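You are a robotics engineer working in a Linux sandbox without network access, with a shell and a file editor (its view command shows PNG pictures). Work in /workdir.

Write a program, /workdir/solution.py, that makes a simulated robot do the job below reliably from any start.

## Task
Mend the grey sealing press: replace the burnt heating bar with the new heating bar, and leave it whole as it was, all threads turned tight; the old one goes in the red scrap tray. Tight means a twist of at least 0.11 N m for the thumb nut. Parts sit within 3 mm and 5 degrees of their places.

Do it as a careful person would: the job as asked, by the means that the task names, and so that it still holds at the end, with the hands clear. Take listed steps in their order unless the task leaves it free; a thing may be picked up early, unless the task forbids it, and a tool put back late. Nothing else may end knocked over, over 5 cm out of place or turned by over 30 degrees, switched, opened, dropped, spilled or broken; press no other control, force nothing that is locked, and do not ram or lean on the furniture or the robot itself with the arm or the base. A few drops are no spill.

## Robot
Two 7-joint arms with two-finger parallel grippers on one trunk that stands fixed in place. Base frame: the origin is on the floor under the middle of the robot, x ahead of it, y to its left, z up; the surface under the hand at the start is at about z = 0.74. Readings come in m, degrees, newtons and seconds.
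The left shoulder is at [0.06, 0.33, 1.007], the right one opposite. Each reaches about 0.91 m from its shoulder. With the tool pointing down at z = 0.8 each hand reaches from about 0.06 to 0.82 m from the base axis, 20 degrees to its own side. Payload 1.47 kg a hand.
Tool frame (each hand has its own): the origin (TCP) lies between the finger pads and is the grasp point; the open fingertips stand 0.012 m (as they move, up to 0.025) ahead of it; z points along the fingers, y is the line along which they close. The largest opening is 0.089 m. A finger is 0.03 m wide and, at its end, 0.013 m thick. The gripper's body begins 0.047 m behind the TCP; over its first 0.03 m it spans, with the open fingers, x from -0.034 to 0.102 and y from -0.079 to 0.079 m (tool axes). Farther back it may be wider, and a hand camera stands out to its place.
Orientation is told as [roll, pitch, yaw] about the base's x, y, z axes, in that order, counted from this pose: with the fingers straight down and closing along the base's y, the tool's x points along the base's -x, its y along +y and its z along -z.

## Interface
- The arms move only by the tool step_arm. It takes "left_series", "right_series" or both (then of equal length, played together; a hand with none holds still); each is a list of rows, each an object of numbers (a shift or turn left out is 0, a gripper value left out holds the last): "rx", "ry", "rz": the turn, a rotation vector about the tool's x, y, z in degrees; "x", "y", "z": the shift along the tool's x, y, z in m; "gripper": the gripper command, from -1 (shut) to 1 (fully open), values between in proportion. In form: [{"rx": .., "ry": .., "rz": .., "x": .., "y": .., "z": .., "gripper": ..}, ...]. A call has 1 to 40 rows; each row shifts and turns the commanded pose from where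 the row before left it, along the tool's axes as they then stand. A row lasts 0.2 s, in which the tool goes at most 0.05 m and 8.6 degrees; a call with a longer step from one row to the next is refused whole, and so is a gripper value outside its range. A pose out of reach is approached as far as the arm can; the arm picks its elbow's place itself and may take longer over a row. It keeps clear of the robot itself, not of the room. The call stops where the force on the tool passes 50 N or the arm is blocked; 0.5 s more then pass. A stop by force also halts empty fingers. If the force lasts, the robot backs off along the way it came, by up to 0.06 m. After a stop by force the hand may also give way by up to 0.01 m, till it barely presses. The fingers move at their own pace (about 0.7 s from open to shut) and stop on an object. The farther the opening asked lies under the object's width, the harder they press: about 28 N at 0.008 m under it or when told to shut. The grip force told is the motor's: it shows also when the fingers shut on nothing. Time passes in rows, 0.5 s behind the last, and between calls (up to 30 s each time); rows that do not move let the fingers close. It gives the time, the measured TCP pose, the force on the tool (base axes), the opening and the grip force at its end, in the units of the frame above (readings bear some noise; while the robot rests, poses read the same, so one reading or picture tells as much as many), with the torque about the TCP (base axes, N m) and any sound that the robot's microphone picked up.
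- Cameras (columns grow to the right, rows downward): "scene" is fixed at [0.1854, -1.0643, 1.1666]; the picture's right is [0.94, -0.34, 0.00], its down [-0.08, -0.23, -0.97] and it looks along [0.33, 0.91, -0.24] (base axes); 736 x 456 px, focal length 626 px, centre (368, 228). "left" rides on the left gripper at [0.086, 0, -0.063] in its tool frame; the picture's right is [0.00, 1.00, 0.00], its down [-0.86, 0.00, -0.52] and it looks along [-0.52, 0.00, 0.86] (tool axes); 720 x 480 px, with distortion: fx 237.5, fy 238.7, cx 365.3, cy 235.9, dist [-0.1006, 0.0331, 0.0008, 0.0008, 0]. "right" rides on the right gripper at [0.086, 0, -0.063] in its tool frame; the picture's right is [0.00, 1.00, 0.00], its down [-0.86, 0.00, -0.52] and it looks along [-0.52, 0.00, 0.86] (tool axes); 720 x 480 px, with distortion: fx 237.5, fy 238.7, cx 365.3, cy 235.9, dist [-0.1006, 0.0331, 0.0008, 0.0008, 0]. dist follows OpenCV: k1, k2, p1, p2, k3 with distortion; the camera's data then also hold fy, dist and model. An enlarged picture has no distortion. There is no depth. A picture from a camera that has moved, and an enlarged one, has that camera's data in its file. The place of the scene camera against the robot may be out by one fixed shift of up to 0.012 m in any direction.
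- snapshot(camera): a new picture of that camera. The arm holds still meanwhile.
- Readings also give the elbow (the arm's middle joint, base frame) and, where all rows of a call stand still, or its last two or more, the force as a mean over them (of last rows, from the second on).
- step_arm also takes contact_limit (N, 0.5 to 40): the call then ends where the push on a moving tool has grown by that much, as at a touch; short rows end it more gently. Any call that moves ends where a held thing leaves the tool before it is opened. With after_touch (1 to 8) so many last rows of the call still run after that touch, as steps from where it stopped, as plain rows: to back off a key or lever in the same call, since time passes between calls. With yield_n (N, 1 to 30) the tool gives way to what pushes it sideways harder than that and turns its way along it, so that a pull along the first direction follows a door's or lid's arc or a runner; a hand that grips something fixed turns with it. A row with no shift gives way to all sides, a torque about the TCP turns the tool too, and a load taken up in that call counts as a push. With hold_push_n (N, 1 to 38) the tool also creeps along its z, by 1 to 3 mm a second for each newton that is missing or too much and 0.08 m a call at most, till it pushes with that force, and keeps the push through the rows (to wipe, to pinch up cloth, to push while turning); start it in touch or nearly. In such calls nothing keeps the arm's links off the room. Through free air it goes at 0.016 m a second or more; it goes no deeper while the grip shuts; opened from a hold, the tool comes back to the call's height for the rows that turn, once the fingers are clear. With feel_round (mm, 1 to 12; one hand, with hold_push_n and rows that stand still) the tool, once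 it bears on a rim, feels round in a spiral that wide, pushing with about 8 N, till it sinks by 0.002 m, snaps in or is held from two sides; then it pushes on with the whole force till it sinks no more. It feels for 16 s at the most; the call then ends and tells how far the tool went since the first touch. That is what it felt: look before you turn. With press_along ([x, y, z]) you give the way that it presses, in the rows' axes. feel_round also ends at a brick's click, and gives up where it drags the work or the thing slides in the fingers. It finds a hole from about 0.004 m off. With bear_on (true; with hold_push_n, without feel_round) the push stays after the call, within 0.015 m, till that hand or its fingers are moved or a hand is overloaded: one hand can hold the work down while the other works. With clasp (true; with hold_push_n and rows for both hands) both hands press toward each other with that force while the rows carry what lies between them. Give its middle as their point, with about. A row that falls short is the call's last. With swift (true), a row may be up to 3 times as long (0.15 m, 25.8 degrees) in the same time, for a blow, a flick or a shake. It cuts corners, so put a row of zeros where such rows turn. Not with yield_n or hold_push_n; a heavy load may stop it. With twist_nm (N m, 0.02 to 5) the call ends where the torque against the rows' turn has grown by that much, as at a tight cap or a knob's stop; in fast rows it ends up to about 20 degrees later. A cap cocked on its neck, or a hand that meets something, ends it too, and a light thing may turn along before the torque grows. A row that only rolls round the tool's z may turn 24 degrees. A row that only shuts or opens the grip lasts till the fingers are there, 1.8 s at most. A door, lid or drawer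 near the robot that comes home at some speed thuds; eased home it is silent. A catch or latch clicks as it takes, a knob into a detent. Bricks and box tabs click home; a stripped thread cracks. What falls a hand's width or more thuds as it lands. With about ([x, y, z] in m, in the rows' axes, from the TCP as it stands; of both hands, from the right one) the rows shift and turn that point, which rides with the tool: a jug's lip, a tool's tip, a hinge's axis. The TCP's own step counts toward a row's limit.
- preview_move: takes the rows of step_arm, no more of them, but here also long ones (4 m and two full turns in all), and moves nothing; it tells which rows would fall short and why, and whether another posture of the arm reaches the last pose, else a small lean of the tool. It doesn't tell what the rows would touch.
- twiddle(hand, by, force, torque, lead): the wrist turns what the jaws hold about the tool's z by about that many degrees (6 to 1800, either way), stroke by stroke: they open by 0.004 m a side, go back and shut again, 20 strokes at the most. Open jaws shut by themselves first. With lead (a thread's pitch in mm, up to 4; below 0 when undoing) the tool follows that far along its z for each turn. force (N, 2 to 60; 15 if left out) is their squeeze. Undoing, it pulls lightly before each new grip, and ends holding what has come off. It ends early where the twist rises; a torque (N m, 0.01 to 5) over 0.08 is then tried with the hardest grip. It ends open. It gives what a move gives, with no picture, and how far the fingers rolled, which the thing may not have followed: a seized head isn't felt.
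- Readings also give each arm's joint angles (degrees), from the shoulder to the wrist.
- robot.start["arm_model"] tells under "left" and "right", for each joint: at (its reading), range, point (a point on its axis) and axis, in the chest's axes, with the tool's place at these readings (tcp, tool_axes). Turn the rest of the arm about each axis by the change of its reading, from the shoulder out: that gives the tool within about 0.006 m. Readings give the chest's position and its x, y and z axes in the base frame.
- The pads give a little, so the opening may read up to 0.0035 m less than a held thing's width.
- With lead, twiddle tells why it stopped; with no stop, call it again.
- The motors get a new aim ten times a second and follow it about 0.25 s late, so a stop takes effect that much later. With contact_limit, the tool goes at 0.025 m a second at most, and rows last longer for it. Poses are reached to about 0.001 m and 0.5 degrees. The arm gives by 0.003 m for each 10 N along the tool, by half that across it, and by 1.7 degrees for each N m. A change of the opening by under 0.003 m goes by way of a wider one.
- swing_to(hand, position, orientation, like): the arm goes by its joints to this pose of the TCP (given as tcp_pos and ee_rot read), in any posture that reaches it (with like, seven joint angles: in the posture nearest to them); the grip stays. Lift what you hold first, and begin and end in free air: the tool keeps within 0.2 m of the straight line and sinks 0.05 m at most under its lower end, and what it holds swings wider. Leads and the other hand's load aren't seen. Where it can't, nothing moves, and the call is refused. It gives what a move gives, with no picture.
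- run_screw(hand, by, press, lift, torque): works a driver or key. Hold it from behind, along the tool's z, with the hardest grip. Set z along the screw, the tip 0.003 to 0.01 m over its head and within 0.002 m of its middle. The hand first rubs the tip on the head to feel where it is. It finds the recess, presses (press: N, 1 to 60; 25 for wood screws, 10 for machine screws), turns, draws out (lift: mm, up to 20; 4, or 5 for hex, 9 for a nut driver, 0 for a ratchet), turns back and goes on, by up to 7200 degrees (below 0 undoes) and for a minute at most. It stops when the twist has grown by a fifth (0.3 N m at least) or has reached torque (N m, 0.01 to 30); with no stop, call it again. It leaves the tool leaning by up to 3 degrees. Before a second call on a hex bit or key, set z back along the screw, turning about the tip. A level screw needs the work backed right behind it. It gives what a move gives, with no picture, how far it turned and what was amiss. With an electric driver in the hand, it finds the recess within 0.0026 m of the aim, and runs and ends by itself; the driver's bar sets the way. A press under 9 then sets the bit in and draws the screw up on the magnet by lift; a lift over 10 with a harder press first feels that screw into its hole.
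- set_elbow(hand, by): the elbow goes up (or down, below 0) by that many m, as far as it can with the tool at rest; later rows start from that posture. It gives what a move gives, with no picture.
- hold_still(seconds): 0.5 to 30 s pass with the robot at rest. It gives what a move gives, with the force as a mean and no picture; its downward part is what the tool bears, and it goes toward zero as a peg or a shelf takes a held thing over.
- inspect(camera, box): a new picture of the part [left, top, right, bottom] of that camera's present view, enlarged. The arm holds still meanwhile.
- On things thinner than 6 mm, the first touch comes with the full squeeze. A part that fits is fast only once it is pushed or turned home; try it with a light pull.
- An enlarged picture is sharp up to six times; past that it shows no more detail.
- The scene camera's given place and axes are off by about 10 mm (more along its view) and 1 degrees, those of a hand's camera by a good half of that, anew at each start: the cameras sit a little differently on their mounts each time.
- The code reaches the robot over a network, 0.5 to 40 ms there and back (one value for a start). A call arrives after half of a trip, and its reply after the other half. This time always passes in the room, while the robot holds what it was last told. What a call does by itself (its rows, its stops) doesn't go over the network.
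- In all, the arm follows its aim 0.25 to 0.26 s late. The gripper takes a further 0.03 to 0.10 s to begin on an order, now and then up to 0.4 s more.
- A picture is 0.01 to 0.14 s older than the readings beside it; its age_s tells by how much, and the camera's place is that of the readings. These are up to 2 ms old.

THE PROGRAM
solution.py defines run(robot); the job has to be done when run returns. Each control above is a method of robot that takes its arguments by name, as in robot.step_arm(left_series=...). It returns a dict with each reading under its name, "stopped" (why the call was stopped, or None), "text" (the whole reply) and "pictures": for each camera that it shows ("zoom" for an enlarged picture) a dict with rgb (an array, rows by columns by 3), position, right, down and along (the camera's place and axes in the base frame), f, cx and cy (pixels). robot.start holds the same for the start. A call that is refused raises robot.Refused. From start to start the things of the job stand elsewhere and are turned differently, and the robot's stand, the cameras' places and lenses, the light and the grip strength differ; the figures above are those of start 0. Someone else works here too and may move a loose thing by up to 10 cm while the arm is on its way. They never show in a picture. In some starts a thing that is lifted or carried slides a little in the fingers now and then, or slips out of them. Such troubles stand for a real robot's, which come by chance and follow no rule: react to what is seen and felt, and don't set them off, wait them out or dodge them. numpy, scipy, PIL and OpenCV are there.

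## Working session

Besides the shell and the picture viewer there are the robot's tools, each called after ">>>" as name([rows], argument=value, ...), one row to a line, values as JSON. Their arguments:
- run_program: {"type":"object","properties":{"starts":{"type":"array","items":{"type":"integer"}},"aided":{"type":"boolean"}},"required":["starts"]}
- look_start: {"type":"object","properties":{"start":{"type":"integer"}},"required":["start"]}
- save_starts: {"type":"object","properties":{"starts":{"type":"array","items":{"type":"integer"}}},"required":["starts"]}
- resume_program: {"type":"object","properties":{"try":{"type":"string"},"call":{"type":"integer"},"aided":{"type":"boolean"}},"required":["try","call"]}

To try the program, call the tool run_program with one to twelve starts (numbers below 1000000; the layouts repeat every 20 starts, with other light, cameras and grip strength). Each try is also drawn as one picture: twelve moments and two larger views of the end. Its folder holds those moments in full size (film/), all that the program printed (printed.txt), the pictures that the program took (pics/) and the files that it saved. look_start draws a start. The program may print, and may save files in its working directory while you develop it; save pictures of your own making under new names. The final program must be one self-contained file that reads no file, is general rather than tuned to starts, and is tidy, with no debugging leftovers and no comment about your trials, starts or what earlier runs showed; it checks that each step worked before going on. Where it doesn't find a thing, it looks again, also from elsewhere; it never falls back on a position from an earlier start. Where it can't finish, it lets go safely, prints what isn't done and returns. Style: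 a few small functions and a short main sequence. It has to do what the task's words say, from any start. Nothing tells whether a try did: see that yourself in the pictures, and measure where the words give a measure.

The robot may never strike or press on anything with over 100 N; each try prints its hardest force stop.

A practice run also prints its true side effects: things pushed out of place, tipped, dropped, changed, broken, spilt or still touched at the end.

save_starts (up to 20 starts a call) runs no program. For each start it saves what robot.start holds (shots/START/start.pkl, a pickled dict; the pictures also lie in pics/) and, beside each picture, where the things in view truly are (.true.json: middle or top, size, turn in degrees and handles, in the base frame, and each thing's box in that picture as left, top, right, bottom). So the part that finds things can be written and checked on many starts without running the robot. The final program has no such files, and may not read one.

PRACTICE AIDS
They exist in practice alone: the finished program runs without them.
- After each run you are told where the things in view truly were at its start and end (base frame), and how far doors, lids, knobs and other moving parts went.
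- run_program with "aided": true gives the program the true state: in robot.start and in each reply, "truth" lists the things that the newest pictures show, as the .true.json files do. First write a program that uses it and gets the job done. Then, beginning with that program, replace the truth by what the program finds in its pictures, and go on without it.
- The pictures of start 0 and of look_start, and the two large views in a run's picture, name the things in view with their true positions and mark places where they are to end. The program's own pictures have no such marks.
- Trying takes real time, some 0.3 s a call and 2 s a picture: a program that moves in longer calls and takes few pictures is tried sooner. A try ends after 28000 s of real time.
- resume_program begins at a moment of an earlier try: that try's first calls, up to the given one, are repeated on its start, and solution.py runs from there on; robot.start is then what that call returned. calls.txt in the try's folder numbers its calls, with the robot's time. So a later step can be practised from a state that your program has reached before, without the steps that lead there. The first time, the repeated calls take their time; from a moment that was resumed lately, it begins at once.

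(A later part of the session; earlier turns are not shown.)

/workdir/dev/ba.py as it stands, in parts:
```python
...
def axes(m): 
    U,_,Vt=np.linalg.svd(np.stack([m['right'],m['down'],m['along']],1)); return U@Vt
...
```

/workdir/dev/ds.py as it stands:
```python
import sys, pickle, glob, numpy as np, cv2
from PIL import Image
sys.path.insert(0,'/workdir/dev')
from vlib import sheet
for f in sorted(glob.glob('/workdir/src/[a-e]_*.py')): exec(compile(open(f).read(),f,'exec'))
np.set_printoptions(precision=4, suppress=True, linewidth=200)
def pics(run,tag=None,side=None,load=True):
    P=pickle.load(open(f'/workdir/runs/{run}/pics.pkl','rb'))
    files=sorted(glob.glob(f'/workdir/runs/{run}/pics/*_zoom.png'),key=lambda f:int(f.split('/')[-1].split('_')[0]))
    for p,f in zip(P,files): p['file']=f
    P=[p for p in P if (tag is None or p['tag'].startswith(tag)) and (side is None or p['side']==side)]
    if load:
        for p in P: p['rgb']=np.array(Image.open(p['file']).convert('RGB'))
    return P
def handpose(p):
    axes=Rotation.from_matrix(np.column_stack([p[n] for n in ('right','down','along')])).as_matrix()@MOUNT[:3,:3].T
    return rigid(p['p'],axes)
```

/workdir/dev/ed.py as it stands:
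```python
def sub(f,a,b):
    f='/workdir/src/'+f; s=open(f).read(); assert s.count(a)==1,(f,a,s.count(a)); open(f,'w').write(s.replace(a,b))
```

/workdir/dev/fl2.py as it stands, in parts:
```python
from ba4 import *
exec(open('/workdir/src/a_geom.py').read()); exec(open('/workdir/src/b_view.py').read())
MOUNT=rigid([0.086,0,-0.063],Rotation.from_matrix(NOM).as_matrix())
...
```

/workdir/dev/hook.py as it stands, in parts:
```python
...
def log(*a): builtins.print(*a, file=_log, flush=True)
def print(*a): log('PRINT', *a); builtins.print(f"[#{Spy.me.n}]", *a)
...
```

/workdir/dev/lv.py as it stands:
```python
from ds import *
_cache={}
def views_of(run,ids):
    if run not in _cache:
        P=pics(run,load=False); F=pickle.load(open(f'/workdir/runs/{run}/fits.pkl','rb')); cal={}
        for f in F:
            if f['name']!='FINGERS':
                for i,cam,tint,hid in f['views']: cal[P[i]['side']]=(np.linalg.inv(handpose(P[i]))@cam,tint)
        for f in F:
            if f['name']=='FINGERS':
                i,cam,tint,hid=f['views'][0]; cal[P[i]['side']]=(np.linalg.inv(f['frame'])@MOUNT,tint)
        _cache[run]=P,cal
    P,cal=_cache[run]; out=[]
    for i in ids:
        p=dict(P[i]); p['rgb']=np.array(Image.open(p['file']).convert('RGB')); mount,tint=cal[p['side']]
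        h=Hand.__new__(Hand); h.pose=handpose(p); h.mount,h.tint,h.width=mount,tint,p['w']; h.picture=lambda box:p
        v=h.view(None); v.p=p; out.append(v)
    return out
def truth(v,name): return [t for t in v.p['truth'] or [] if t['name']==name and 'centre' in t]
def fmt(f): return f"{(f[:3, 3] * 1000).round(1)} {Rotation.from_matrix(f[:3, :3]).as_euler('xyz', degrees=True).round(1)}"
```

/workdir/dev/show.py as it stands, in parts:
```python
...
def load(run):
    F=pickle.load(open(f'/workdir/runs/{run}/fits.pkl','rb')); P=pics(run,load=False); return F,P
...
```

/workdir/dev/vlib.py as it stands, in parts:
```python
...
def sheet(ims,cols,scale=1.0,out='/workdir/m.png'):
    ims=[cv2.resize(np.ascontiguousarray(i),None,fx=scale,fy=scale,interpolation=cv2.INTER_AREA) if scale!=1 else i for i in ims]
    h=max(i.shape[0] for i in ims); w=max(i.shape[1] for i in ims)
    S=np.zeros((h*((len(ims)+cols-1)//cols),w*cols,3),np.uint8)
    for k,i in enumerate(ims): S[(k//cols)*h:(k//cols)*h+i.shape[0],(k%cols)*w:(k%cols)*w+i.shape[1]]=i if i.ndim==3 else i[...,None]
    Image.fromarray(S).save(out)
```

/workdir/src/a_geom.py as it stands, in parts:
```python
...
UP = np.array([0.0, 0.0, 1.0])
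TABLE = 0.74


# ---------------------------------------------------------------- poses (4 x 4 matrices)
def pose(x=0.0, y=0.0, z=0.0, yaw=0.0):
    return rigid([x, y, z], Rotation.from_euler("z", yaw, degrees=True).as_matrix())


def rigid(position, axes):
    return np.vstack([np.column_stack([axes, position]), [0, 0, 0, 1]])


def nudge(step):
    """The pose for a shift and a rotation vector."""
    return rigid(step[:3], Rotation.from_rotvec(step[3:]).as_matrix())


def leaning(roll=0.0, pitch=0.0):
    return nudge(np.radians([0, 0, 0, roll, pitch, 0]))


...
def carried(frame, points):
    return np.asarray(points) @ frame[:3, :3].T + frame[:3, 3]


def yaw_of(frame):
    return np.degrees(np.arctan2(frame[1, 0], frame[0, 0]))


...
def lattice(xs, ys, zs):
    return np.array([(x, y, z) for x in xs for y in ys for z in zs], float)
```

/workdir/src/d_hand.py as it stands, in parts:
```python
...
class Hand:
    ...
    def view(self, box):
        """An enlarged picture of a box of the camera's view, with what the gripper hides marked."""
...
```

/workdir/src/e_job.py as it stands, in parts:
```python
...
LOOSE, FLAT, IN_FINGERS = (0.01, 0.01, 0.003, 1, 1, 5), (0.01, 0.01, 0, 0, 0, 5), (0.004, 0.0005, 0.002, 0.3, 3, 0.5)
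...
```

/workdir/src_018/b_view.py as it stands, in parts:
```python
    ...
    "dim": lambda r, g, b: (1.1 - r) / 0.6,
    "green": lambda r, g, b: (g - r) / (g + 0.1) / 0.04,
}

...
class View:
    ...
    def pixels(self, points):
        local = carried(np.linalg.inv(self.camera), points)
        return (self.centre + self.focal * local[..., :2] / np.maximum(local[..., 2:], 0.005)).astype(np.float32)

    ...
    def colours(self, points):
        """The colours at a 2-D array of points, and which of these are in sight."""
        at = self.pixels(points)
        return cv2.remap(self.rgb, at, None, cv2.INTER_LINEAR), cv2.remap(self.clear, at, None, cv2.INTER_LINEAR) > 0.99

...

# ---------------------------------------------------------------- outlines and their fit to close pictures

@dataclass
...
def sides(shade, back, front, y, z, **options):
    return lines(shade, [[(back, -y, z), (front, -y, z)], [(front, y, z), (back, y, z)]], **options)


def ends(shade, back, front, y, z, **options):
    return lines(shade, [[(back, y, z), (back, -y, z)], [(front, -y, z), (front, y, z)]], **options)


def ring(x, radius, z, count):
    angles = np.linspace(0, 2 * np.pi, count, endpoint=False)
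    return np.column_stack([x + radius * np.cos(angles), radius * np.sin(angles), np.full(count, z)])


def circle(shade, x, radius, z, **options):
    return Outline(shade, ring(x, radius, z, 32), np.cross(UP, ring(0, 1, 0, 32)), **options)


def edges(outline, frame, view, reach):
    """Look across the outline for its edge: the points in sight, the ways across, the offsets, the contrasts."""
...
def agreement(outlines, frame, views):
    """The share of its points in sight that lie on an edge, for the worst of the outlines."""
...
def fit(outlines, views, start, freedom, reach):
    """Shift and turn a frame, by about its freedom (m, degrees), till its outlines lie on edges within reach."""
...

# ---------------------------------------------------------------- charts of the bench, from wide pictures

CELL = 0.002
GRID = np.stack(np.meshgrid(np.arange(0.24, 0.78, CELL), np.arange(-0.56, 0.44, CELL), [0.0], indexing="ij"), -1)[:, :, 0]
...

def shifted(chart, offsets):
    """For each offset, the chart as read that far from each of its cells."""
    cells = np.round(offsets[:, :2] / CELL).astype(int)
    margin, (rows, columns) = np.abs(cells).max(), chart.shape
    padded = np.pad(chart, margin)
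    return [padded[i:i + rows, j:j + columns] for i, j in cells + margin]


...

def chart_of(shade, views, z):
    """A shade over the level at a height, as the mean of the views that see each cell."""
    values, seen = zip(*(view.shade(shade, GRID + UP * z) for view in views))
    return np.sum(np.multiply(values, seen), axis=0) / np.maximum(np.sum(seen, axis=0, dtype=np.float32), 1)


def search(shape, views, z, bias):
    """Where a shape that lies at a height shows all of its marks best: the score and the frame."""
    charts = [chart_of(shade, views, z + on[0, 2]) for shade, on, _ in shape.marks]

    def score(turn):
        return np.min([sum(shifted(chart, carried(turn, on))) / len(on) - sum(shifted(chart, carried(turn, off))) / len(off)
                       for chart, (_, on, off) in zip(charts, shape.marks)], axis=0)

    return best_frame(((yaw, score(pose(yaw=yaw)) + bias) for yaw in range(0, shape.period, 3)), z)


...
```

View /workdir/m.png

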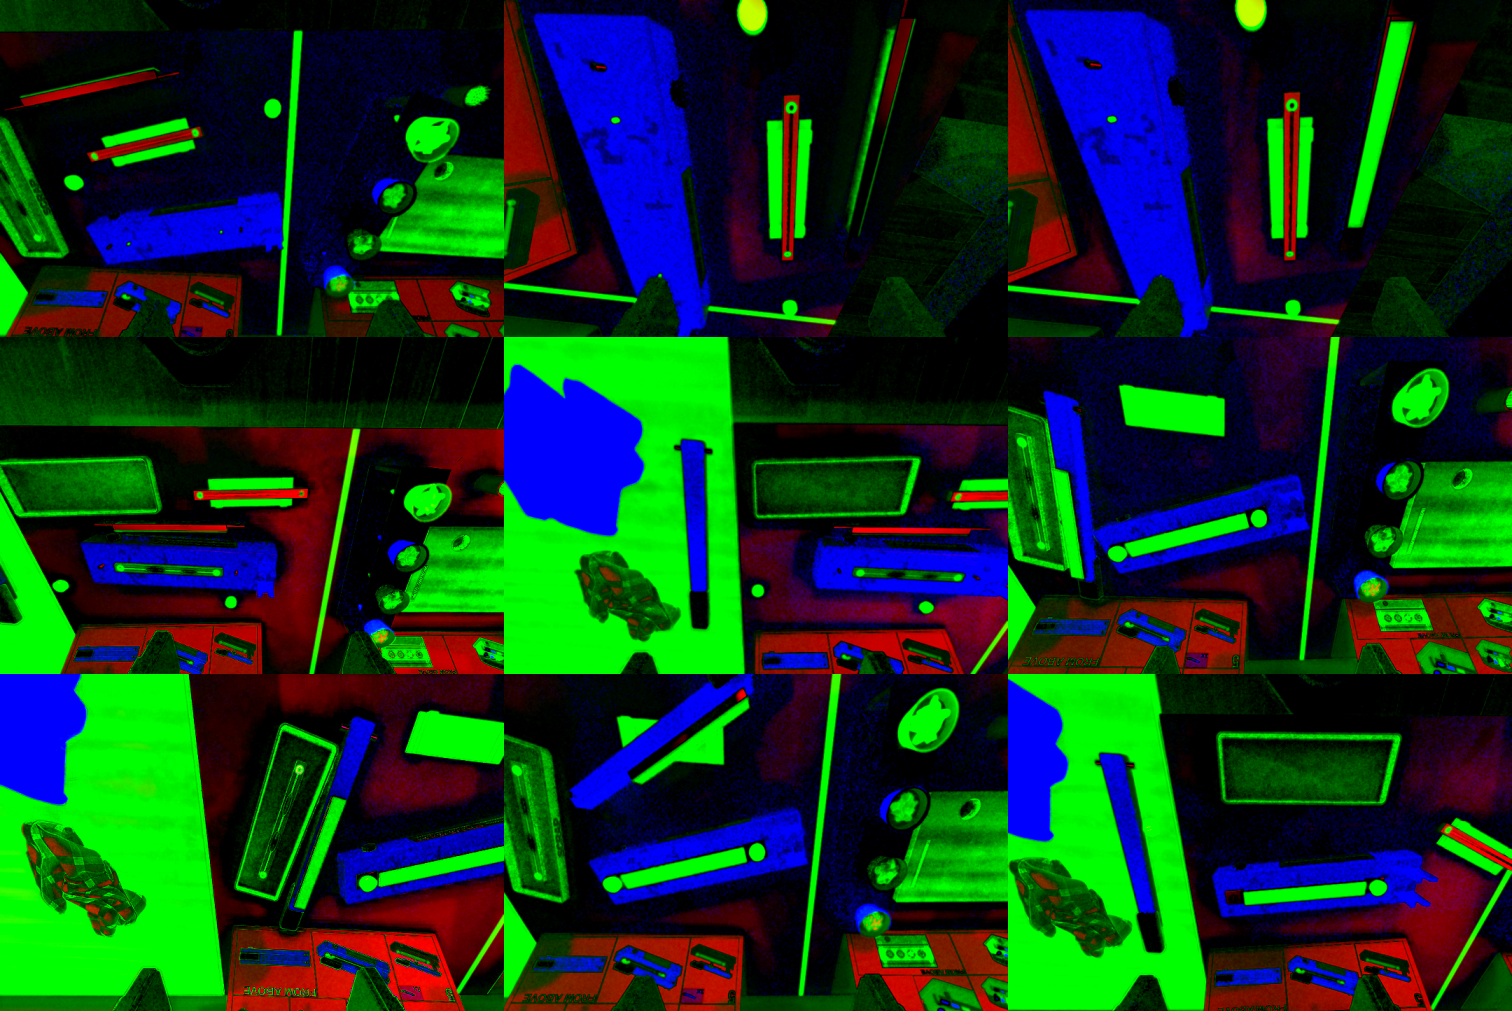

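```bash
cd /workdir/dev; cat > lies.py <<'E'
from lv import *
import time
RANDOM = np.random.default_rng(0)
def likeness(marks, frame, steps, views):
    """How well the views show all of the marks, for a frame after each of many steps."""
    contrasts = []
    for shade, on, off in marks:
        local = np.vstack([on, off]) @ Rotation.from_rotvec(-steps[:, 3:]).as_matrix() + steps[:, None, :3]
        values, seen = map(np.array, zip(*(view.shade(shade, carried(frame, local)) for view in views)))
        values = np.sum(values * seen, axis=0) / np.maximum(seen.sum(axis=0), 1)
        contrasts.append(values[:, :len(on)].mean(axis=1) - values[:, len(on):].mean(axis=1))
    return np.prod(np.maximum(contrasts, 0.01), axis=0) ** (1 / len(marks))

def home_in(marks, views, frame, spread):
    spread = np.diag(np.r_[spread[:3], np.radians(spread[3:])] ** 2)
    for count in (4000, 2000, *[600] * 10):
        steps = RANDOM.multivariate_normal(np.zeros(6), spread, count)
        scores = likeness(marks, frame, steps, views)
        best = np.argsort(scores)[-40:]
        frame, spread = frame @ nudge(steps[best].mean(axis=0)), 1.5 * np.cov(steps[best].T)
    return scores[best].mean(), frame

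def strip(shade, back, front, y, z, middle=0.0):
    xs = np.linspace(back + 0.005, front - 0.005, 7)
    beside = lattice(xs, (-y - 0.008, y + 0.008), [z]), lattice((back - 0.008, front + 0.008), np.linspace(-y, y, 5), [z])
    return shade, lattice(xs, (0.005 - y, y - 0.005), [z])+[0,middle,0], np.vstack(beside)+[0,middle,0]
def band(shade, back, front, y, z, middle=0.0):
    xs, ys = np.linspace(back + 0.003, front - 0.003, 7), middle + y * np.array([-0.6, 0.6])
    beside = lattice(xs, (middle - y - 0.004, middle + y + 0.004), [z]), lattice((back - 0.005, front + 0.005), ys, [z])
    return shade, lattice(xs, ys, [z]), np.vstack(beside)
rims=np.vstack([ring(0,0.011,0.0045,12),ring(0,0.011,-0.0045,12),ring(0,0.0075,-0.0105,8)])
LIES={'cloth cover':[(180,[band('cloth',-0.096,0.096,0.009,0.007)]),(90,[band('pale',-0.098,0.098,0.006,0.025)])],
 'new heating bar':[(90,[band('pale',-0.092,0.092,0.006,0.01)])],
 'press arm':[(180,[band('black',-0.148,-0.11,0.018,0.015),band('red',-0.095,0.095,0.0095,0.042)])]+
    [(90*s,[band('black',-0.148,-0.057,0.014,0.028,-s*0.01),band('green',-0.05,0.185,0.012,0.03,-s*0.005),band('red',-0.095,0.095,0.003,0.024,s*0.016)]) for s in (-1,1)],
 'thumb nut':[(a,[('brass',carried(pose(z=z)@leaning(pitch=-a),rims),ring(0,0.024,0.008,8))]) for a,z in ((90,0.01125),(180,0.0051))]}
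def draw(v,marks,frame):
    im=np.clip(v.rgb*170,0,255).astype(np.uint8).copy()
    for shade,on,off in marks:
        for P,c in ((on,(255,0,255)),(off,(0,160,255))):
            for q in v.pixels(carried(frame,P)): cv2.circle(im,tuple(int(round(x)) for x in q),2,c,-1)
    return im
E
cat > t6.py <<'E'
from lies import *
ims=[]
for run,ids,name in (('023_start100',[48,49,50],'cloth cover'),('023_start100',[54,55,56],'cloth cover'),('023_start100',[60,61,62],'cloth cover'),('022_start100',[21,22,23],'new heating bar'),('022_start100',[27,28,29],'new heating bar'),
   ('019_start106',[38,39],'cloth cover'),('019_start101',[137,138],'press arm'),('018_start1',[171,172],'press arm'),('023_start100',[32,33,35],'thumb nut'),('023_start100',[37,38,40],'thumb nut'),('023_start100',[17,18,20],'thumb nut')):
    V=views_of(run,ids); T=truth(V[0],name); t=max(T,key=lambda t:t['centre'][1]); print(run,name,t)
    res=[]; t0=time.time()
    for roll,marks in LIES[name]:
        for yaw in (range(0,360,90) if name=='thumb nut' and roll==90 else (0,180) if name=='press arm' else (0,)):
            g=pose(*t['centre'][:2],TABLE,t['yaw']+yaw)@pose(0.01,0.006,0.005,4)
            if name=='thumb nut': g=pose(*t['centre'][:2],TABLE,yaw+20)@pose(0.004,0.003,0.003)
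            sc,f=home_in(marks,V,g,(0.02,0.012,0.015,0,8,6) if name!='thumb nut' else (0.006,0.006,0.006,0,15,30)); res.append((sc,roll,f,marks)); print('   %.2f'%sc,roll,fmt(f))
    sc,roll,f,marks=max(res,key=lambda r:r[0]); ims.append(draw(V[0],marks,f)); print('  t',round(time.time()-t0,1))
sheet(ims,4,0.55)
E
python t6.py
```

```text
023_start100 cloth cover {'name': 'cloth cover', 'centre': [0.413, -0.037, 0.752], 'size': [0.258, 0.025, 0.012], 'yaw': 99.0, 'tilt': 90, 'foot_top_z': [0.74, 0.765]}
   0.39 180 [412.8 -35.  748.6] [-0.  -0.8 99.2]
   0.54 90 [414.5 -37.6 739.7] [-0.   0.  98.5]
  t 0.5
023_start100 cloth cover {'name': 'cloth cover', 'centre': [0.412, -0.037, 0.746], 'size': [0.258, 0.025, 0.012], 'yaw': 99.0, 'tilt': 180, 'foot_top_z': [0.74, 0.752]}
   0.97 180 [412.3 -37.1 739.9] [ 0.   0.1 99.1]
   0.27 90 [358.6 -61.7 713.3] [-1.  -0.3 90.3]
  t 0.6
023_start100 cloth cover {'name': 'cloth cover', 'centre': [0.413, -0.038, 0.746], 'size': [0.258, 0.025, 0.012], 'yaw': 99.0, 'tilt': 0, 'foot_top_z': [0.74, 0.752]}
   1.00 180 [413.2 -37.6 745.5] [ 0.  -0.2 99.1]
   0.27 90 [358.7 -63.9 716.6] [-1.1  1.2 90.8]
  t 0.6
022_start100 new heating bar {'name': 'new heating bar', 'centre': [0.485, 0.021, 0.759], 'size': [0.184, 0.014, 0.009], 'yaw': -79.0, 'tilt': 90, 'foot_top_z': [0.752, 0.766]}
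   0.74 90 [484.3  21.3 755.6] [  0.    0.1 -78.9]
  t 0.3
022_start100 new heating bar {'name': 'new heating bar', 'centre': [0.483, 0.021, 0.756], 'size': [0.184, 0.014, 0.009], 'yaw': -79.0, 'tilt': 180, 'foot_top_z': [0.752, 0.761]}
   0.80 90 [484.3  17.5 747. ] [ -0.   -0.6 -78.5]
  t 0.3
019_start106 cloth cover {'name': 'cloth cover', 'centre': [0.548, 0.046, 0.752], 'size': [0.258, 0.025, 0.012], 'yaw': -90.0, 'tilt': 90, 'foot_top_z': [0.74, 0.765]}
   0.40 180 [519.2 -62.3 740.5] [  0.6   3.8 -87.1]
   0.78 90 [561.3  79.  690.4] [  0.2  11.2 -86.9]
  t 0.4
019_start101 press arm {'name': 'press arm', 'centre': [0.526, -0.106, 0.759], 'size': [0.33, 0.052, 0.045], 'yaw': -14.0, 'tilt': 178, 'foot_top_z': [0.73, 0.789]}
   0.52 180 [ 537.5 -123.1  783.8] [ 4.  38.1  0. ]
   0.66 180 [ 547.3 -111.3  738. ] [  0.    1.3 165.4]
   0.24 -90 [525.3 -90.7 743.7] [  0.    0.7 -15. ]
   0.29 -90 [ 545.8 -103.3  706. ] [ -0.1  -4.8 167.3]
   0.25 90 [ 525.7 -109.   694.3] [  0.2  -6.  -15.1]
   0.29 90 [544.  -91.5 749.8] [  0.1  -5.2 161.6]
  t 2.9
018_start1 press arm {'name': 'press arm', 'centre': [0.382, 0.085, 0.768], 'size': [0.33, 0.052, 0.045], 'yaw': 117.0, 'tilt': 101, 'foot_top_z': [0.732, 0.803]}
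   0.26 180 [396.3 108.9 754.8] [  8.9  52.2 137.1]
   0.37 180 [394.   96.7 715.1] [ -1.8 -23.9 -52.3]
   0.30 -90 [380.8 112.9 779.8] [  9.8 -54.4  98.8]
   0.14 -90 [370.9  93.6 752.1] [ -0.1   4.  -63.3]
   0.10 90 [392.1  55.9 747.2] [  3.4 -34.6 110. ]
   0.43 90 [385.1  86.1 746. ] [  0.1  -4.3 -63.7]
  t 3.0
023_start100 thumb nut {'name': 'thumb nut', 'centre': [0.439, 0.208, 0.752], 'size': [0.023, 0.023, 0.016], 'yaw': 8.0, 'tilt': 90, 'foot_top_z': [0.735, 0.768]}
   0.77 90 [440.7 207.3 734.1] [-7.5 -1.4 78.7]
   0.77 90 [438.7 208.7 736.2] [ 2.  -5.4 80.9]
   0.82 90 [439.  212.6 739.6] [  5.2   5.6 -82. ]
   0.87 90 [438.9 210.8 740.3] [  1.2   0.1 -81.7]
   0.70 180 [439.7 217.1 740.1] [-50.5   9.7 178.4]
  t 1.7
023_start100 thumb nut {'name': 'thumb nut', 'centre': [0.438, 0.214, 0.748], 'size': [0.023, 0.023, 0.016], 'yaw': 53.0, 'tilt': 180, 'foot_top_z': [0.74, 0.756]}
   0.90 90 [438.3 213.4 734. ] [-1.1 -0.5 73. ]
   0.91 90 [437.5 214.  733.7] [ 2.1 -1.  58.7]
   0.89 90 [436.6 215.1 731.4] [  7.4 -16.3 143.5]
   0.88 90 [441.2 214.2 734.5] [-13.7 -13.4  60.6]
   0.90 180 [438.4 214.  740.1] [ -2.9  -0.5 -18.8]
  t 1.8
023_start100 thumb nut {'name': 'thumb nut', 'centre': [0.419, 0.145, 0.748], 'size': [0.023, 0.023, 0.016], 'yaw': -38.0, 'tilt': 0, 'foot_top_z': [0.74, 0.756]}
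   0.90 90 [418.6 143.6 738.7] [-0.7  2.4 65.7]
   0.90 90 [418.6 143.6 738.7] [-0.2  2.4 65.9]
   0.88 90 [422.4 147.3 738. ] [  -0.9    8.7 -155.4]
   0.89 90 [417.5 148.5 739.1] [  3.9   8.9 -43.6]
   0.94 180 [419.1 145.7 745.2] [ 1.5 -0.2 41. ]
  t 1.8
```

View /workdir/m.png

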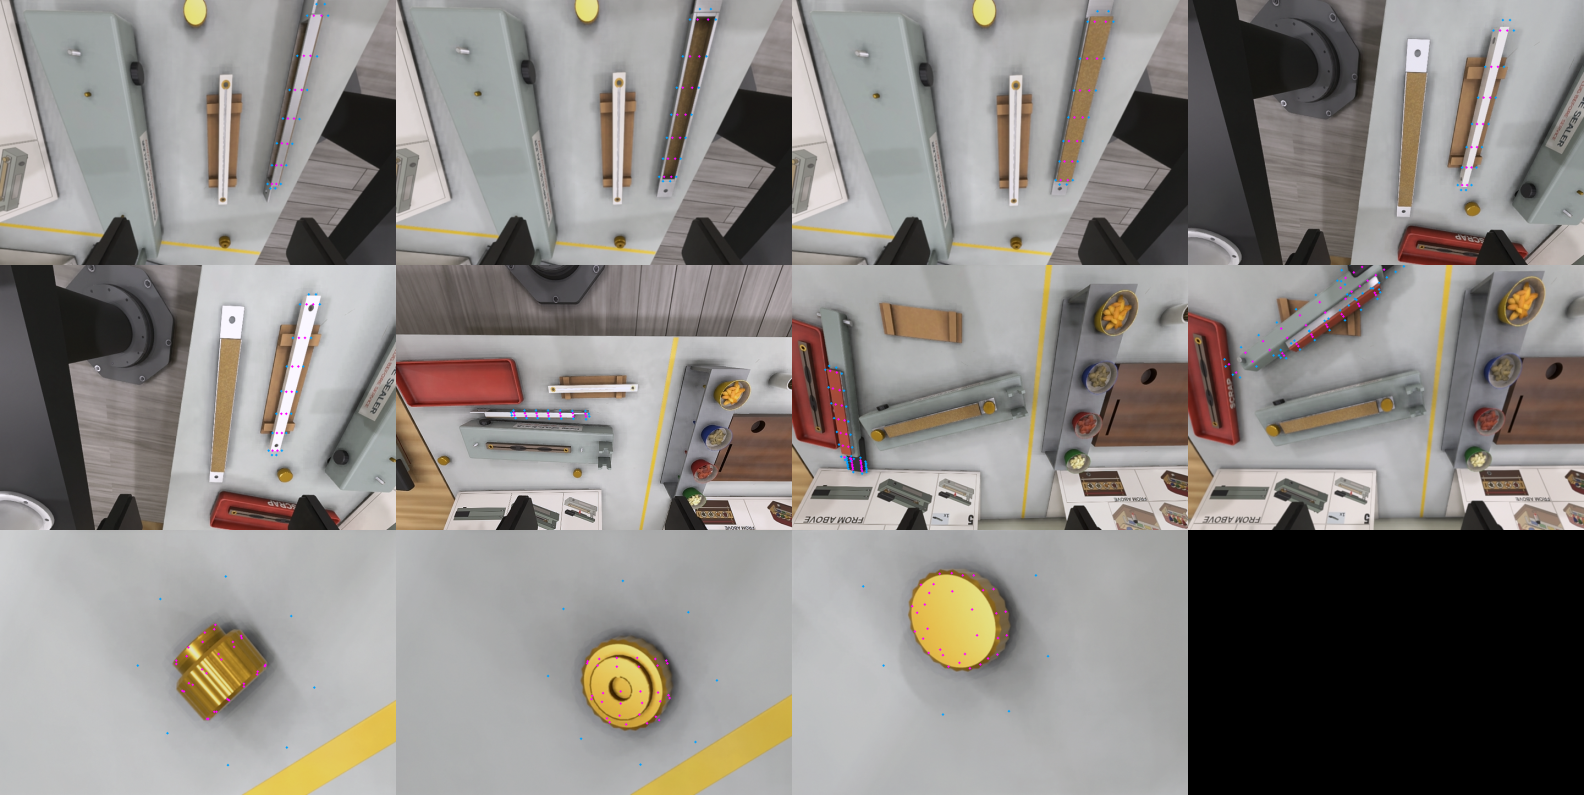

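```bash
cd /workdir; cp -r src src_023; python - <<'E'
import sys; sys.path.insert(0,'dev')
from ed import sub
# ---- b_view
sub('b_view.py','''    "green": lambda r, g, b: (g - r) / (g + 0.1) / 0.04,
''','''    "green": lambda r, g, b: (g - r) / (g + 0.1) / 0.04,
''')
sub('b_view.py','''# ---------------------------------------------------------------- charts of the bench, from wide pictures
''','''def likeness(marks, views, positions, axes):
    """How well the views show all of the marks, for each of many frames."""
    contrasts = []
    for shade, on, off in marks:
        points = positions[:, None] + np.vstack([on, off]) @ axes.transpose(0, 2, 1)
        values = mean_shade(shade, views, points)
        contrasts.append(values[:, :len(on)].mean(axis=1) - values[:, len(on):].mean(axis=1))
    return np.prod(np.maximum(contrasts, 0.01), axis=0) ** (1 / len(marks))


def home_in(marks, views, guess, overhang):
    """The likeliest frame for marks that may slope, found by drawing ever closer samples: its score and the frame."""
    mean = np.r_[guess[:3, 3], np.radians(yaw_of(guess)), 0]
    spread = np.diag(np.r_[[0.005 + 0.1 * overhang] * 3, 0.013 / (overhang + 0.013), 0.2] ** 2)
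    for count in (6000, 3000, *[600] * 12):
        samples = RANDOM.multivariate_normal(mean, spread, count)
        samples[:, 4] = np.clip(samples[:, 4], -0.7, 0.7)
        samples[:, 2] = np.maximum(samples[:, 2], TABLE + overhang * np.abs(np.sin(samples[:, 4])))
        scores = likeness(marks, views, samples[:, :3], Rotation.from_euler("ZY", samples[:, 3:]).as_matrix())
        best = np.argsort(scores)[-40:]
        mean, spread = samples[best].mean(axis=0), 1.5 * np.cov(samples[best].T)
    return scores[best].mean(), rigid(mean[:3], Rotation.from_euler("ZY", mean[3:]).as_matrix())


# ---------------------------------------------------------------- charts of the bench, from wide pictures
''')
sub('b_view.py','''def chart_of(shade, views, z):
    """A shade over the level at a height, as the mean of the views that see each cell."""
    values, seen = zip(*(view.shade(shade, GRID + UP * z) for view in views))
    return np.sum(np.multiply(values, seen), axis=0) / np.maximum(np.sum(seen, axis=0, dtype=np.float32), 1)


def search(shape, views, z, bias):
    """Where a shape that lies at a height shows all of its marks best: the score and the frame."""
    charts = [chart_of(shade, views, z + on[0, 2]) for shade, on, _ in shape.marks]
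''','''def search(marks, period, views, z, bias):
    """Where something that lies at a height shows all of its marks best: the score and the frame."""
    charts = [mean_shade(shade, views, GRID + UP * (z + on[0, 2])) for shade, on, _ in marks]
''')
sub('b_view.py','zip(charts, shape.marks)','zip(charts, marks)')
sub('b_view.py','range(0, shape.period, 3)','range(0, period, 3)')
sub('b_view.py','''# ---------------------------------------------------------------- outlines and their fit to close pictures
''','''def mean_shade(shade, views, points):
    """A shade at a 2-D array of points, as the mean of the views that see each."""
    values, seen = zip(*(view.shade(shade, points) for view in views))
    return np.sum(np.multiply(values, seen), axis=0) / np.maximum(np.sum(seen, axis=0, dtype=np.float32), 1)


# ---------------------------------------------------------------- fits to close pictures
''')
sub('b_view.py','''def shifted(chart, offsets):''','''def cells_of(points):
    return np.round((points - GRID[0, 0])[..., :2] / CELL).astype(np.int32)


def read_off(chart, points):
    rows, columns = np.clip(cells_of(points), 0, np.array(chart.shape) - 1).T
    return chart[rows, columns]


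def covered(points):
    """A chart of what lies within the hull of some points."""
    return cv2.fillConvexPoly(np.zeros(GRID.shape[:2], np.uint8), cv2.convexHull(cells_of(points)[:, ::-1].copy()), 1) > 0


def widened(chart, margin):
    return cv2.dilate(chart.astype(np.float32), np.ones([2 * round(margin / CELL) + 1] * 2))


def shifted(chart, offsets):''')
sub('a_geom.py','''TABLE = 0.74
''','''TABLE = 0.74
RANDOM = np.random.default_rng(0)
''')
E
cat > src/c_parts.py <<'E'


# ---------------------------------------------------------------- the parts

@dataclass(eq=False)
class Lie:
    """How a part looks when it has fallen on its side or back, in a frame under its middle."""
    roll: int  # from upright
    width: float
    marks: list


@dataclass(eq=False)
class Shape:
    """A part's looks and measures, in a frame at the middle of its underside whose x runs along it."""
    outlines: list  # edges to fit in close pictures
    marks: list  # a shade, points that have it and points that don't: to find the part in wide pictures
    sights: list  # x and radius of what the close pictures take in
    extent: tuple  # back, front, half width, height
    period: int  # it looks the same after a turn by so many degrees
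    width: float = 0.0  # between the fingers
    grip: float = 0.03  # the TCP's height when it is grasped
    play: float = 0.0  # on its seat
    lies: tuple = ()

    def spine(self):
        back, front, half_width, _ = self.extent
        return lattice(np.linspace(back + half_width, front - half_width, 21), [0], [0])

    def turns(self):
        return [pose(yaw=yaw) for yaw in range(0, 360, self.period)]


@dataclass(eq=False)
class Part:
    name: str
    shape: Shape
    levels: tuple  # the heights at which it may stand
    frame: np.ndarray = None  # where it was last seen
    lie: Lie = None  # how it lay then, if not upright
    parking: np.ndarray = None  # where it is laid down meanwhile

    def opening(self):
        return self.lie.width + 0.014 if self.lie else self.shape.width + 0.02


def corners(extent):
    back, front, half_width, height = extent
    return lattice((back, front), (-half_width, half_width), (0, height))


def spot(x, radius, margin, z):
    return "brass", ring(x, radius, z, 6), ring(x, radius + margin, z, 10)


def strip(shade, back, front, y, z):
    xs = np.linspace(back + 0.005, front - 0.005, 7)
    beside = lattice(xs, (-y - 0.008, y + 0.008), [z]), lattice((back - 0.008, front + 0.008), np.linspace(-y, y, 5), [z])
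    return shade, lattice(xs, (0.005 - y, y - 0.005), [z]), np.vstack(beside)


def band(shade, back, front, y, z, middle=0.0):
    """Like a strip, but with its points close to the edges."""
    xs, ys = np.linspace(back + 0.003, front - 0.003, 7), middle + y * np.array([-0.6, 0.6])
    beside = lattice(xs, (middle - y - 0.004, middle + y + 0.004), [z]), lattice((back - 0.005, front + 0.005), ys, [z])
    return shade, lattice(xs, ys, [z]), np.vstack(beside)


def joined(mark, on, off):
    return mark[0], np.vstack([mark[1], on]), np.vstack([mark[2], off])


BODY = 0.792  # the top of the press's body, whose frame lies there, with x toward the forks
PIN, STUD, FORK = 0.082, 0.116, 0.17  # along the press
NUT_TIGHT, NUT_LOOSE, ARM_SEAT = 0.003, 0.008, 0.012  # above the body
HANDLE, KNURL = dict(wall=0.008, rounding=0.0087), dict(wall=0.0102, rounding=0.0007)
TABS = (-0.122, -0.108, 0.108, 0.122)

ARM_LIES = (Lie(180, 0.036, [band("black", -0.148, -0.11, 0.018, 0.015), band("red", -0.095, 0.095, 0.0095, 0.042)]),
            *(Lie(90 * side, 0.042, [band("black", -0.148, -0.057, 0.014, 0.028, -side * 0.01),
                                     band("green", -0.05, 0.185, 0.012, 0.03, -side * 0.005)]) for side in (-1, 1)))
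COVER_LIES = (Lie(180, 0.025, [band("cloth", -0.096, 0.096, 0.009, 0.007)]),
              Lie(90, 0.012, [joined(band("pale", -0.098, 0.098, 0.006, 0.025),
                                     lattice(TABS, [0.0048], [0.024]), lattice(TABS, [-0.0048], [0.024]))]))
NUT_LIES = (Lie(180, 0.023, [("brass", ring(0, 0.01, 0.006, 16), ring(0, 0.0155, 0.006, 16))]),
            Lie(90, 0.023, [("brass", np.vstack([lattice((-0.004, 0, 0.004), (-0.0098, 0.0098), [0.011]),
                                                 lattice([0.0095], (-0.006, 0, 0.006), [0.011])]),
                             np.vstack([lattice((-0.0095, 0.0155), (-0.007, 0, 0.007), [0.011]),
                                        lattice([0], (-0.015, 0.015), [0.011]), lattice([0.0105], (-0.011, 0.011), [0.011])]))]))

ARM = Shape([sides("black", -0.135, -0.07, 0.01, 0.0371, **HANDLE), ends("black", -0.141, -0.064, 0.009, 0.0371, **HANDLE)],
            [strip("black", -0.147, -0.057, 0.018, 0.04),
             ("green", lattice(np.linspace(-0.03, 0.12, 8), (-0.006, 0.006), [0.033]), ring(-0.2, 0.02, 0.033, 8))],
            [(-0.1, 0.055)], (-0.15, 0.185, 0.019, 0.045), 360, width=0.031, grip=0.034, lies=ARM_LIES)
COVER = Shape([sides("cloth", -0.093, 0.093, 0.0115, 0.0117), ends("cloth", -0.0978, 0.0978, 0.009, 0.0117)],
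              [strip("cloth", -0.098, 0.098, 0.012, 0.012)], [(-0.085, 0.035), (0.085, 0.035)],
              (-0.129, 0.129, 0.013, 0.012), 180, width=0.0253, grip=0.0275, play=0.0015, lies=COVER_LIES)
NEW_BAR, OLD_BAR = (
    Shape([circle("brass", x, 0.005, 0.0094) for x in (-PIN, PIN)],
          [("brass", ring(x, 0.003, 0.009, 6), lattice(np.linspace(0.6 * x, 0.88 * x, 4), [0], [0.009])) for x in (-PIN, PIN)]
          + [strip(shade, -0.07, 0.07, 0.008, 0.009)], [(-PIN, 0.02), (PIN, 0.02)],
          (-0.092, 0.092, 0.007, 0.009), 180, width=0.0139, grip=0.027, play=0.001,
          lies=(Lie(90, 0.014, [band(shade, -0.092, 0.092, 0.006, 0.011)]),))
    for shade in ("pale", "dim"))
NUT = Shape([circle("brass", 0, 0.0106, 0.0148, **KNURL)], [spot(0, 0.006, 0.016, 0.012)],
            [(0, 0.025)], (-0.012, 0.012, 0.012, 0.016), 10, width=0.0225, grip=0.0315, lies=NUT_LIES)
TRAY = Shape([sides("red", -0.105, 0.105, 0.0424, 0.021, wall=0.016), ends("red", -0.1224, 0.1224, 0.028, 0.021, wall=0.016)],
             [strip("red", -0.125, 0.125, 0.046, 0.015)], [(-0.085, 0.07), (0.085, 0.07)], (-0.123, 0.123, 0.043, 0.022), 180)
PINS = Shape([circle("brass", x, 0.002, 0.006, wall=0.006) for x in (-PIN, PIN)],
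             [spot(x, 0.001, 0.007, 0.003) for x in (-PIN, PIN)], NEW_BAR.sights, NEW_BAR.extent, 180)
NUTS = Shape([circle("brass", x, 0.0106, NUT_TIGHT + 0.0148, **KNURL) for x in (-STUD, STUD)],
             [spot(x, 0.006, 0.016, NUT_TIGHT + 0.012) for x in (-STUD, STUD)],
             [(-STUD, 0.025), (STUD, 0.025)], COVER.extent, 180)
PRESS_BLOCKS = ((-0.148, 0.187, 0.041, 0), (-0.135, -0.095, 0.049, -0.015), (0.157, 0.187, 0.028, 0.047),  # body, knob, forks
                (-0.119, -0.113, 0.003, 0.012), (0.113, 0.119, 0.003, 0.012))  # studs
CARD, TRAY_FLOOR = (-0.06, 0.06, 0.025, 0.012), (-0.118, 0.118, 0.038, 0.004)
E
cat > dev/t6.py <<'E'
from lv import *
import time
def draw(v,marks,frame):
    im=np.clip(v.rgb*170,0,255).astype(np.uint8).copy()
    for shade,on,off in marks:
        for P,c in ((on,(255,0,255)),(off,(0,160,255))):
            for q in v.pixels(carried(frame,P)): cv2.circle(im,tuple(int(round(x)) for x in q),2,c,-1)
    return im
S={'cloth cover':COVER,'new heating bar':NEW_BAR,'press arm':ARM,'thumb nut':NUT,'burnt heating bar':OLD_BAR}
if __name__=='__main__':
  ims=[]
  for run,ids,name in (('023_start100',[48,49,50],'cloth cover'),('019_start106',[38,39],'cloth cover'),('019_start101',[137,138],'press arm'),('018_start1',[171,172],'press arm'),('023_start100',[32,33,35],'thumb nut'),('023_start100',[37,38,40],'thumb nut'),('023_start100',[17,18,20],'thumb nut'),('018_start14',[37,38],'thumb nut')):
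    V=views_of(run,ids); T=truth(V[-1],name); t=max(T,key=lambda t:t['centre'][1]+t['tilt']); print(run,name,t)
    res=[]; t0=time.time()
    for lie in S[name].lies:
        for yaw in (0,180):
            g=pose(*t['centre'][:2],TABLE,t['yaw']+yaw)@pose(0.01,0.006,0.005,4)
            if name=='thumb nut': g=pose(*t['centre'][:2],TABLE,yaw)@pose(0.004,0.003,0.003)
            sc,f=home_in(lie.marks,V,g,-S[name].spine()[0,0]); res.append((sc,f,lie.marks)); print('   %.2f'%sc,lie.roll,fmt(f))
    sc,f,marks=max(res,key=lambda r:r[0]); ims.append(draw(V[-1],marks,f))
  sheet(ims,4,0.55)
E
cd dev; python t6.py; cat > t7.py <<'E'
from lv import *
def rough(frame,views):
    out=[]
    for v in views:
        rgb,seen=v.colours(carried(frame,lattice(np.linspace(-.007,.007,15),np.linspace(-.007,.007,15),[0.016])).reshape(15,15,3))
        L=np.log(rgb[...,0]+0.02); out.append(np.hypot(*np.gradient(L)).mean())
    return out
for run in ('018_start0','018_start14','018_start12','018_start3','019_start106','019_start103','019_start112'):
    F=pickle.load(open(f'/workdir/runs/{run}/fits.pkl','rb')); R=[]
    for k,f in enumerate(F):
        if f['name']=='NUT' and f['freedom'][3]==1:
            V=views_of(run,[v[0] for v in f['views']]); R.append((k,round(f['frame'][2,3],3),np.round(rough(f['frame'],V),3).tolist()))
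    print(run,' '.join(f"{z}:{r}" for k,z,r in R))
for ids in ([37,40],[38,39]):
    V=views_of('023_start100',ids); f=fit(NUT.outlines,V,pose(.438,.214,TABLE),LOOSE,0.005); print(fmt(f),agreement(NUT.outlines,f,V),rough(f,V))
V=views_of('023_start100',[32,35]); f=fit(NUT.outlines,V,pose(.439,.21,TABLE),LOOSE,0.005); print(fmt(f),agreement(NUT.outlines,f,V),rough(f,V))
E
python t7.py
```

```text
023_start100 cloth cover {'name': 'cloth cover', 'centre': [0.413, -0.037, 0.752], 'size': [0.258, 0.025, 0.012], 'yaw': 99.0, 'tilt': 90, 'foot_top_z': [0.74, 0.765]}
   0.39 180 [412.8 -34.9 748.8] [ 0.  -0.7 99.2]
   0.39 180 [412.8 -35.  748.6] [  0.    0.7 -80.8]
   0.41 90 [416.8 -51.5 740.5] [ 0.  -0.1 98.7]
   0.47 90 [413.8 -35.9 740.4] [ -0.    0.1 -80.7]
019_start106 cloth cover {'name': 'cloth cover', 'centre': [0.548, 0.046, 0.752], 'size': [0.258, 0.025, 0.012], 'yaw': -90.0, 'tilt': 90, 'foot_top_z': [0.74, 0.765]}
   0.45 180 [504.6 159.6 770.2] [  0.  -14.2 -90.6]
   0.50 180 [506.2 159.7 758.9] [ 0.   9.  89.7]
   0.61 90 [545.8  19.8 740.7] [  0.   -0.1 -89.8]
   0.69 90 [546.7  45.9 740.6] [-0.   0.3 89.3]
019_start101 press arm {'name': 'press arm', 'centre': [0.526, -0.106, 0.759], 'size': [0.33, 0.052, 0.045], 'yaw': -14.0, 'tilt': 178, 'foot_top_z': [0.73, 0.789]}
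   0.46 180 [ 548.  -133.9  804.9] [ 0. 26. -6.]
   0.65 180 [ 547.1 -111.1  740.6] [  0.    0.3 165.3]
   0.19 -90 [532.2 -65.1 781.9] [  0.   -1.3 -12.4]
   0.34 -90 [ 473.5 -123.3  847.7] [  0.   29.8 157.6]
   0.21 90 [538.2 -54.  782.1] [  0.   -9.7 -11.3]
   0.24 90 [523.3 -73.6 762.3] [  0.  -1. 167.]
018_start1 press arm {'name': 'press arm', 'centre': [0.382, 0.085, 0.768], 'size': [0.33, 0.052, 0.045], 'yaw': 117.0, 'tilt': 101, 'foot_top_z': [0.732, 0.803]}
   0.21 180 [394.  153.4 812.8] [  0.   -0.2 116.2]
   0.39 180 [407.6  98.3 798. ] [ -0.  -26.1 -55.7]
   0.37 -90 [434.3  68.3 870.7] [  0.   38.5 131.2]
   0.42 -90 [378.2  73.1 755.9] [ -0.    3.6 -62.4]
   0.22 90 [377.2  78.4 750.1] [  0.   -3.1 119.6]
   0.41 90 [385.7  84.6 753.8] [  0.   -4.  -65.4]
023_start100 thumb nut {'name': 'thumb nut', 'centre': [0.439, 0.208, 0.752], 'size': [0.023, 0.023, 0.016], 'yaw': 8.0, 'tilt': 90, 'foot_top_z': [0.735, 0.768]}
   0.85 180 [438.5 206.8 746.5] [  0.  -20.8 -71.4]
   0.90 180 [439.  206.8 746.6] [ 0.  28.3 89.2]
   0.99 90 [439.1 209.1 741.5] [  0.  -10.8 -83. ]
   0.99 90 [439.1 209.1 741.5] [ -0.  -10.8 -83.1]
023_start100 thumb nut {'name': 'thumb nut', 'centre': [0.438, 0.214, 0.748], 'size': [0.023, 0.023, 0.016], 'yaw': 53.0, 'tilt': 180, 'foot_top_z': [0.74, 0.756]}
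   1.00 180 [437.6 214.8 743.1] [-0.  11.6 28. ]
   1.00 180 [437.7 215.  743.1] [   0.    -8.7 -154.7]
   0.90 90 [438.7 214.9 740.1] [   0.     1.3 -103.1]
   0.90 90 [437.7 213.8 740. ] [   0.   -10.4 -141.8]
023_start100 thumb nut {'name': 'thumb nut', 'centre': [0.419, 0.145, 0.748], 'size': [0.023, 0.023, 0.016], 'yaw': -38.0, 'tilt': 0, 'foot_top_z': [0.74, 0.756]}
   0.99 180 [421.  144.1 747.6] [  0.  -13.7 -16.6]
   0.99 180 [419.8 144.6 748.6] [ 0.  -0.3 85.7]
   0.92 90 [418.6 143.5 740.4] [-0.  -2.4 61.5]
   0.89 90 [419.5 145.3 742.4] [  0.   -2.8 162.1]
018_start14 thumb nut {'name': 'thumb nut', 'centre': [0.492, -0.381, 0.751], 'size': [0.023, 0.023, 0.016], 'yaw': -164.0, 'tilt': 90, 'foot_top_z': [0.735, 0.767]}
   0.64 180 [ 491.5 -381.9  748.8] [ 0.  14.5 82.2]
   0.65 180 [ 492.3 -383.5  746.3] [-0.  16.3 93.5]
   0.64 90 [ 489.7 -376.1  757.2] [  0.  -21.  -76.9]
   0.64 90 [ 489.7 -376.5  759. ] [ -0.  -27.4 -77.1]
018_start0 0.795:[0.00800000037997961, 0.03500000014901161] 0.739:[0.00800000037997961, 0.01899999938905239] 0.796:[0.009999999776482582, 0.04500000178813934] 0.74:[0.004000000189989805, 0.013000000268220901] 0.74:[0.007000000216066837, 0.017999999225139618] 0.74:[0.004000000189989805, 0.007000000216066837] 0.736:[0.22699999809265137, 0.1550000011920929] 0.791:[0.20200000703334808, 0.17599999904632568] 0.79:[0.20100000500679016, 0.16300000250339508] 0.791:[0.20200000703334808, 0.18000000715255737] 0.791:[0.20800000429153442, 0.19300000369548798] 0.791:[0.2029999941587448, 0.18299999833106995]
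018_start14 0.795:[0.007000000216066837, 0.023000000044703484] 0.8:[0.0860000029206276, 0.10999999940395355] 0.741:[0.17800000309944153, 0.14100000262260437] 0.741:[0.18000000715255737, 0.13899999856948853] 0.741:[0.16599999368190765, 0.14300000667572021] 0.74:[0.17800000309944153, 0.14300000667572021] 0.74:[0.17000000178813934, 0.1340000033378601] 0.74:[0.1899999976158142, 0.14100000262260437]
018_start12 0.795:[0.008999999612569809, 0.026000000536441803] 0.74:[0.0020000000949949026, 0.00800000037997961] 0.795:[0.004999999888241291, 0.03999999910593033] 0.739:[0.0020000000949949026, 0.012000000104308128] 0.741:[0.003000000026077032, 0.008999999612569809] 0.801:[0.009999999776482582, 0.029999999329447746] 0.8:[0.008999999612569809, 0.035999998450279236] 0.8:[0.023000000044703484, 0.02199999988079071] 0.799:[0.008999999612569809, 0.019999999552965164] 0.801:[0.023000000044703484, 0.023000000044703484] 0.798:[0.009999999776482582, 0.00800000037997961] 0.8:[0.024000000208616257, 0.02199999988079071] 0.797:[0.009999999776482582, 0.009999999776482582] 0.795:[0.008999999612569809, 0.008999999612569809] 0.74:[0.0020000000949949026, 0.008999999612569809] 0.799:[0.006000000052154064, 0.04100000113248825] 0.8:[0.006000000052154064, 0.04500000178813934] 0.801:[0.004999999888241291, 0.03999999910593033] 0.8:[0.004999999888241291, 0.03700000047683716] 0.798:[0.006000000052154064, 0.03799999877810478] 0.798:[0.004999999888241291, 0.039000000804662704] 0.798:[0.004999999888241291, 0.03999999910593033] 0.797:[0.004999999888241291, 0.041999999433755875] 0.795:[0.006000000052154064, 0.039000000804662704]
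018_start3 0.795:[0.007000000216066837, 0.03200000151991844] 0.74:[0.009999999776482582, 0.01600000075995922] 0.795:[0.006000000052154064, 0.028999999165534973] 0.74:[0.008999999612569809, 0.04800000041723251] 0.74:[0.008999999612569809, 0.017000000923871994] 0.799:[0.007000000216066837, 0.03500000014901161] 0.8:[0.007000000216066837, 0.03400000184774399] 0.798:[0.007000000216066837, 0.03500000014901161] 0.798:[0.007000000216066837, 0.03500000014901161]
019_start106 0.795:[0.009999999776482582, 0.04500000178813934] 0.739:[0.010999999940395355, 0.026000000536441803] 0.796:[0.008999999612569809, 0.0430000014603138] 0.801:[0.008999999612569809, 0.04100000113248825] 0.74:[0.008999999612569809, 0.02199999988079071]
019_start103 0.795:[0.007000000216066837, 0.027000000700354576] 0.74:[0.012000000104308128, 0.03200000151991844] 0.795:[0.004999999888241291, 0.03200000151991844] 0.74:[0.007000000216066837, 0.03999999910593033] 0.739:[0.009999999776482582, 0.039000000804662704] 0.74:[0.012000000104308128, 0.03500000014901161] 0.8:[0.007000000216066837, 0.02800000086426735] 0.799:[0.006000000052154064, 0.032999999821186066] 0.795:[0.006000000052154064, 0.02800000086426735] 0.741:[0.008999999612569809, 0.04800000041723251] 0.74:[0.00800000037997961, 0.0430000014603138] 0.8:[0.004999999888241291, 0.035999998450279236] 0.8:[0.004999999888241291, 0.032999999821186066] 0.795:[0.004999999888241291, 0.03200000151991844]
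019_start112 0.796:[0.007000000216066837, 0.029999999329447746] 0.74:[0.007000000216066837, 0.013000000268220901] 0.795:[0.004999999888241291, 0.03700000047683716] 0.74:[0.00800000037997961, 0.01899999938905239] 0.74:[0.00800000037997961, 0.017000000923871994] 0.74:[0.00800000037997961, 0.017000000923871994] 0.74:[0.004999999888241291, 0.004999999888241291] 0.74:[0.008999999612569809, 0.014000000432133675] 0.74:[0.007000000216066837, 0.01600000075995922] 0.8:[0.00800000037997961, 0.028999999165534973] 0.8:[0.007000000216066837, 0.028999999165534973] 0.795:[0.008999999612569809, 0.03200000151991844] 0.741:[0.007000000216066837, 0.017999999225139618] 0.74:[0.007000000216066837, 0.017000000923871994] 0.8:[0.004999999888241291, 0.04100000113248825] 0.8:[0.004999999888241291, 0.0430000014603138] 0.796:[0.004999999888241291, 0.0430000014603138]
[438.5 214.5 736.1] [ 0.5 -0.  -0. ] 0.828125 [np.float32(0.2026821), np.float32(0.13651168)]
[438.3 214.1 736.2] [-0.2  0.   0. ] 0.890625 [np.float32(0.18930984), np.float32(0.2062516)]
[438.5 210.9 741.5] [ 0.1 -0.1 -0. ] 0.484375 [np.float32(0.14331986), np.float32(0.13656878)]
```

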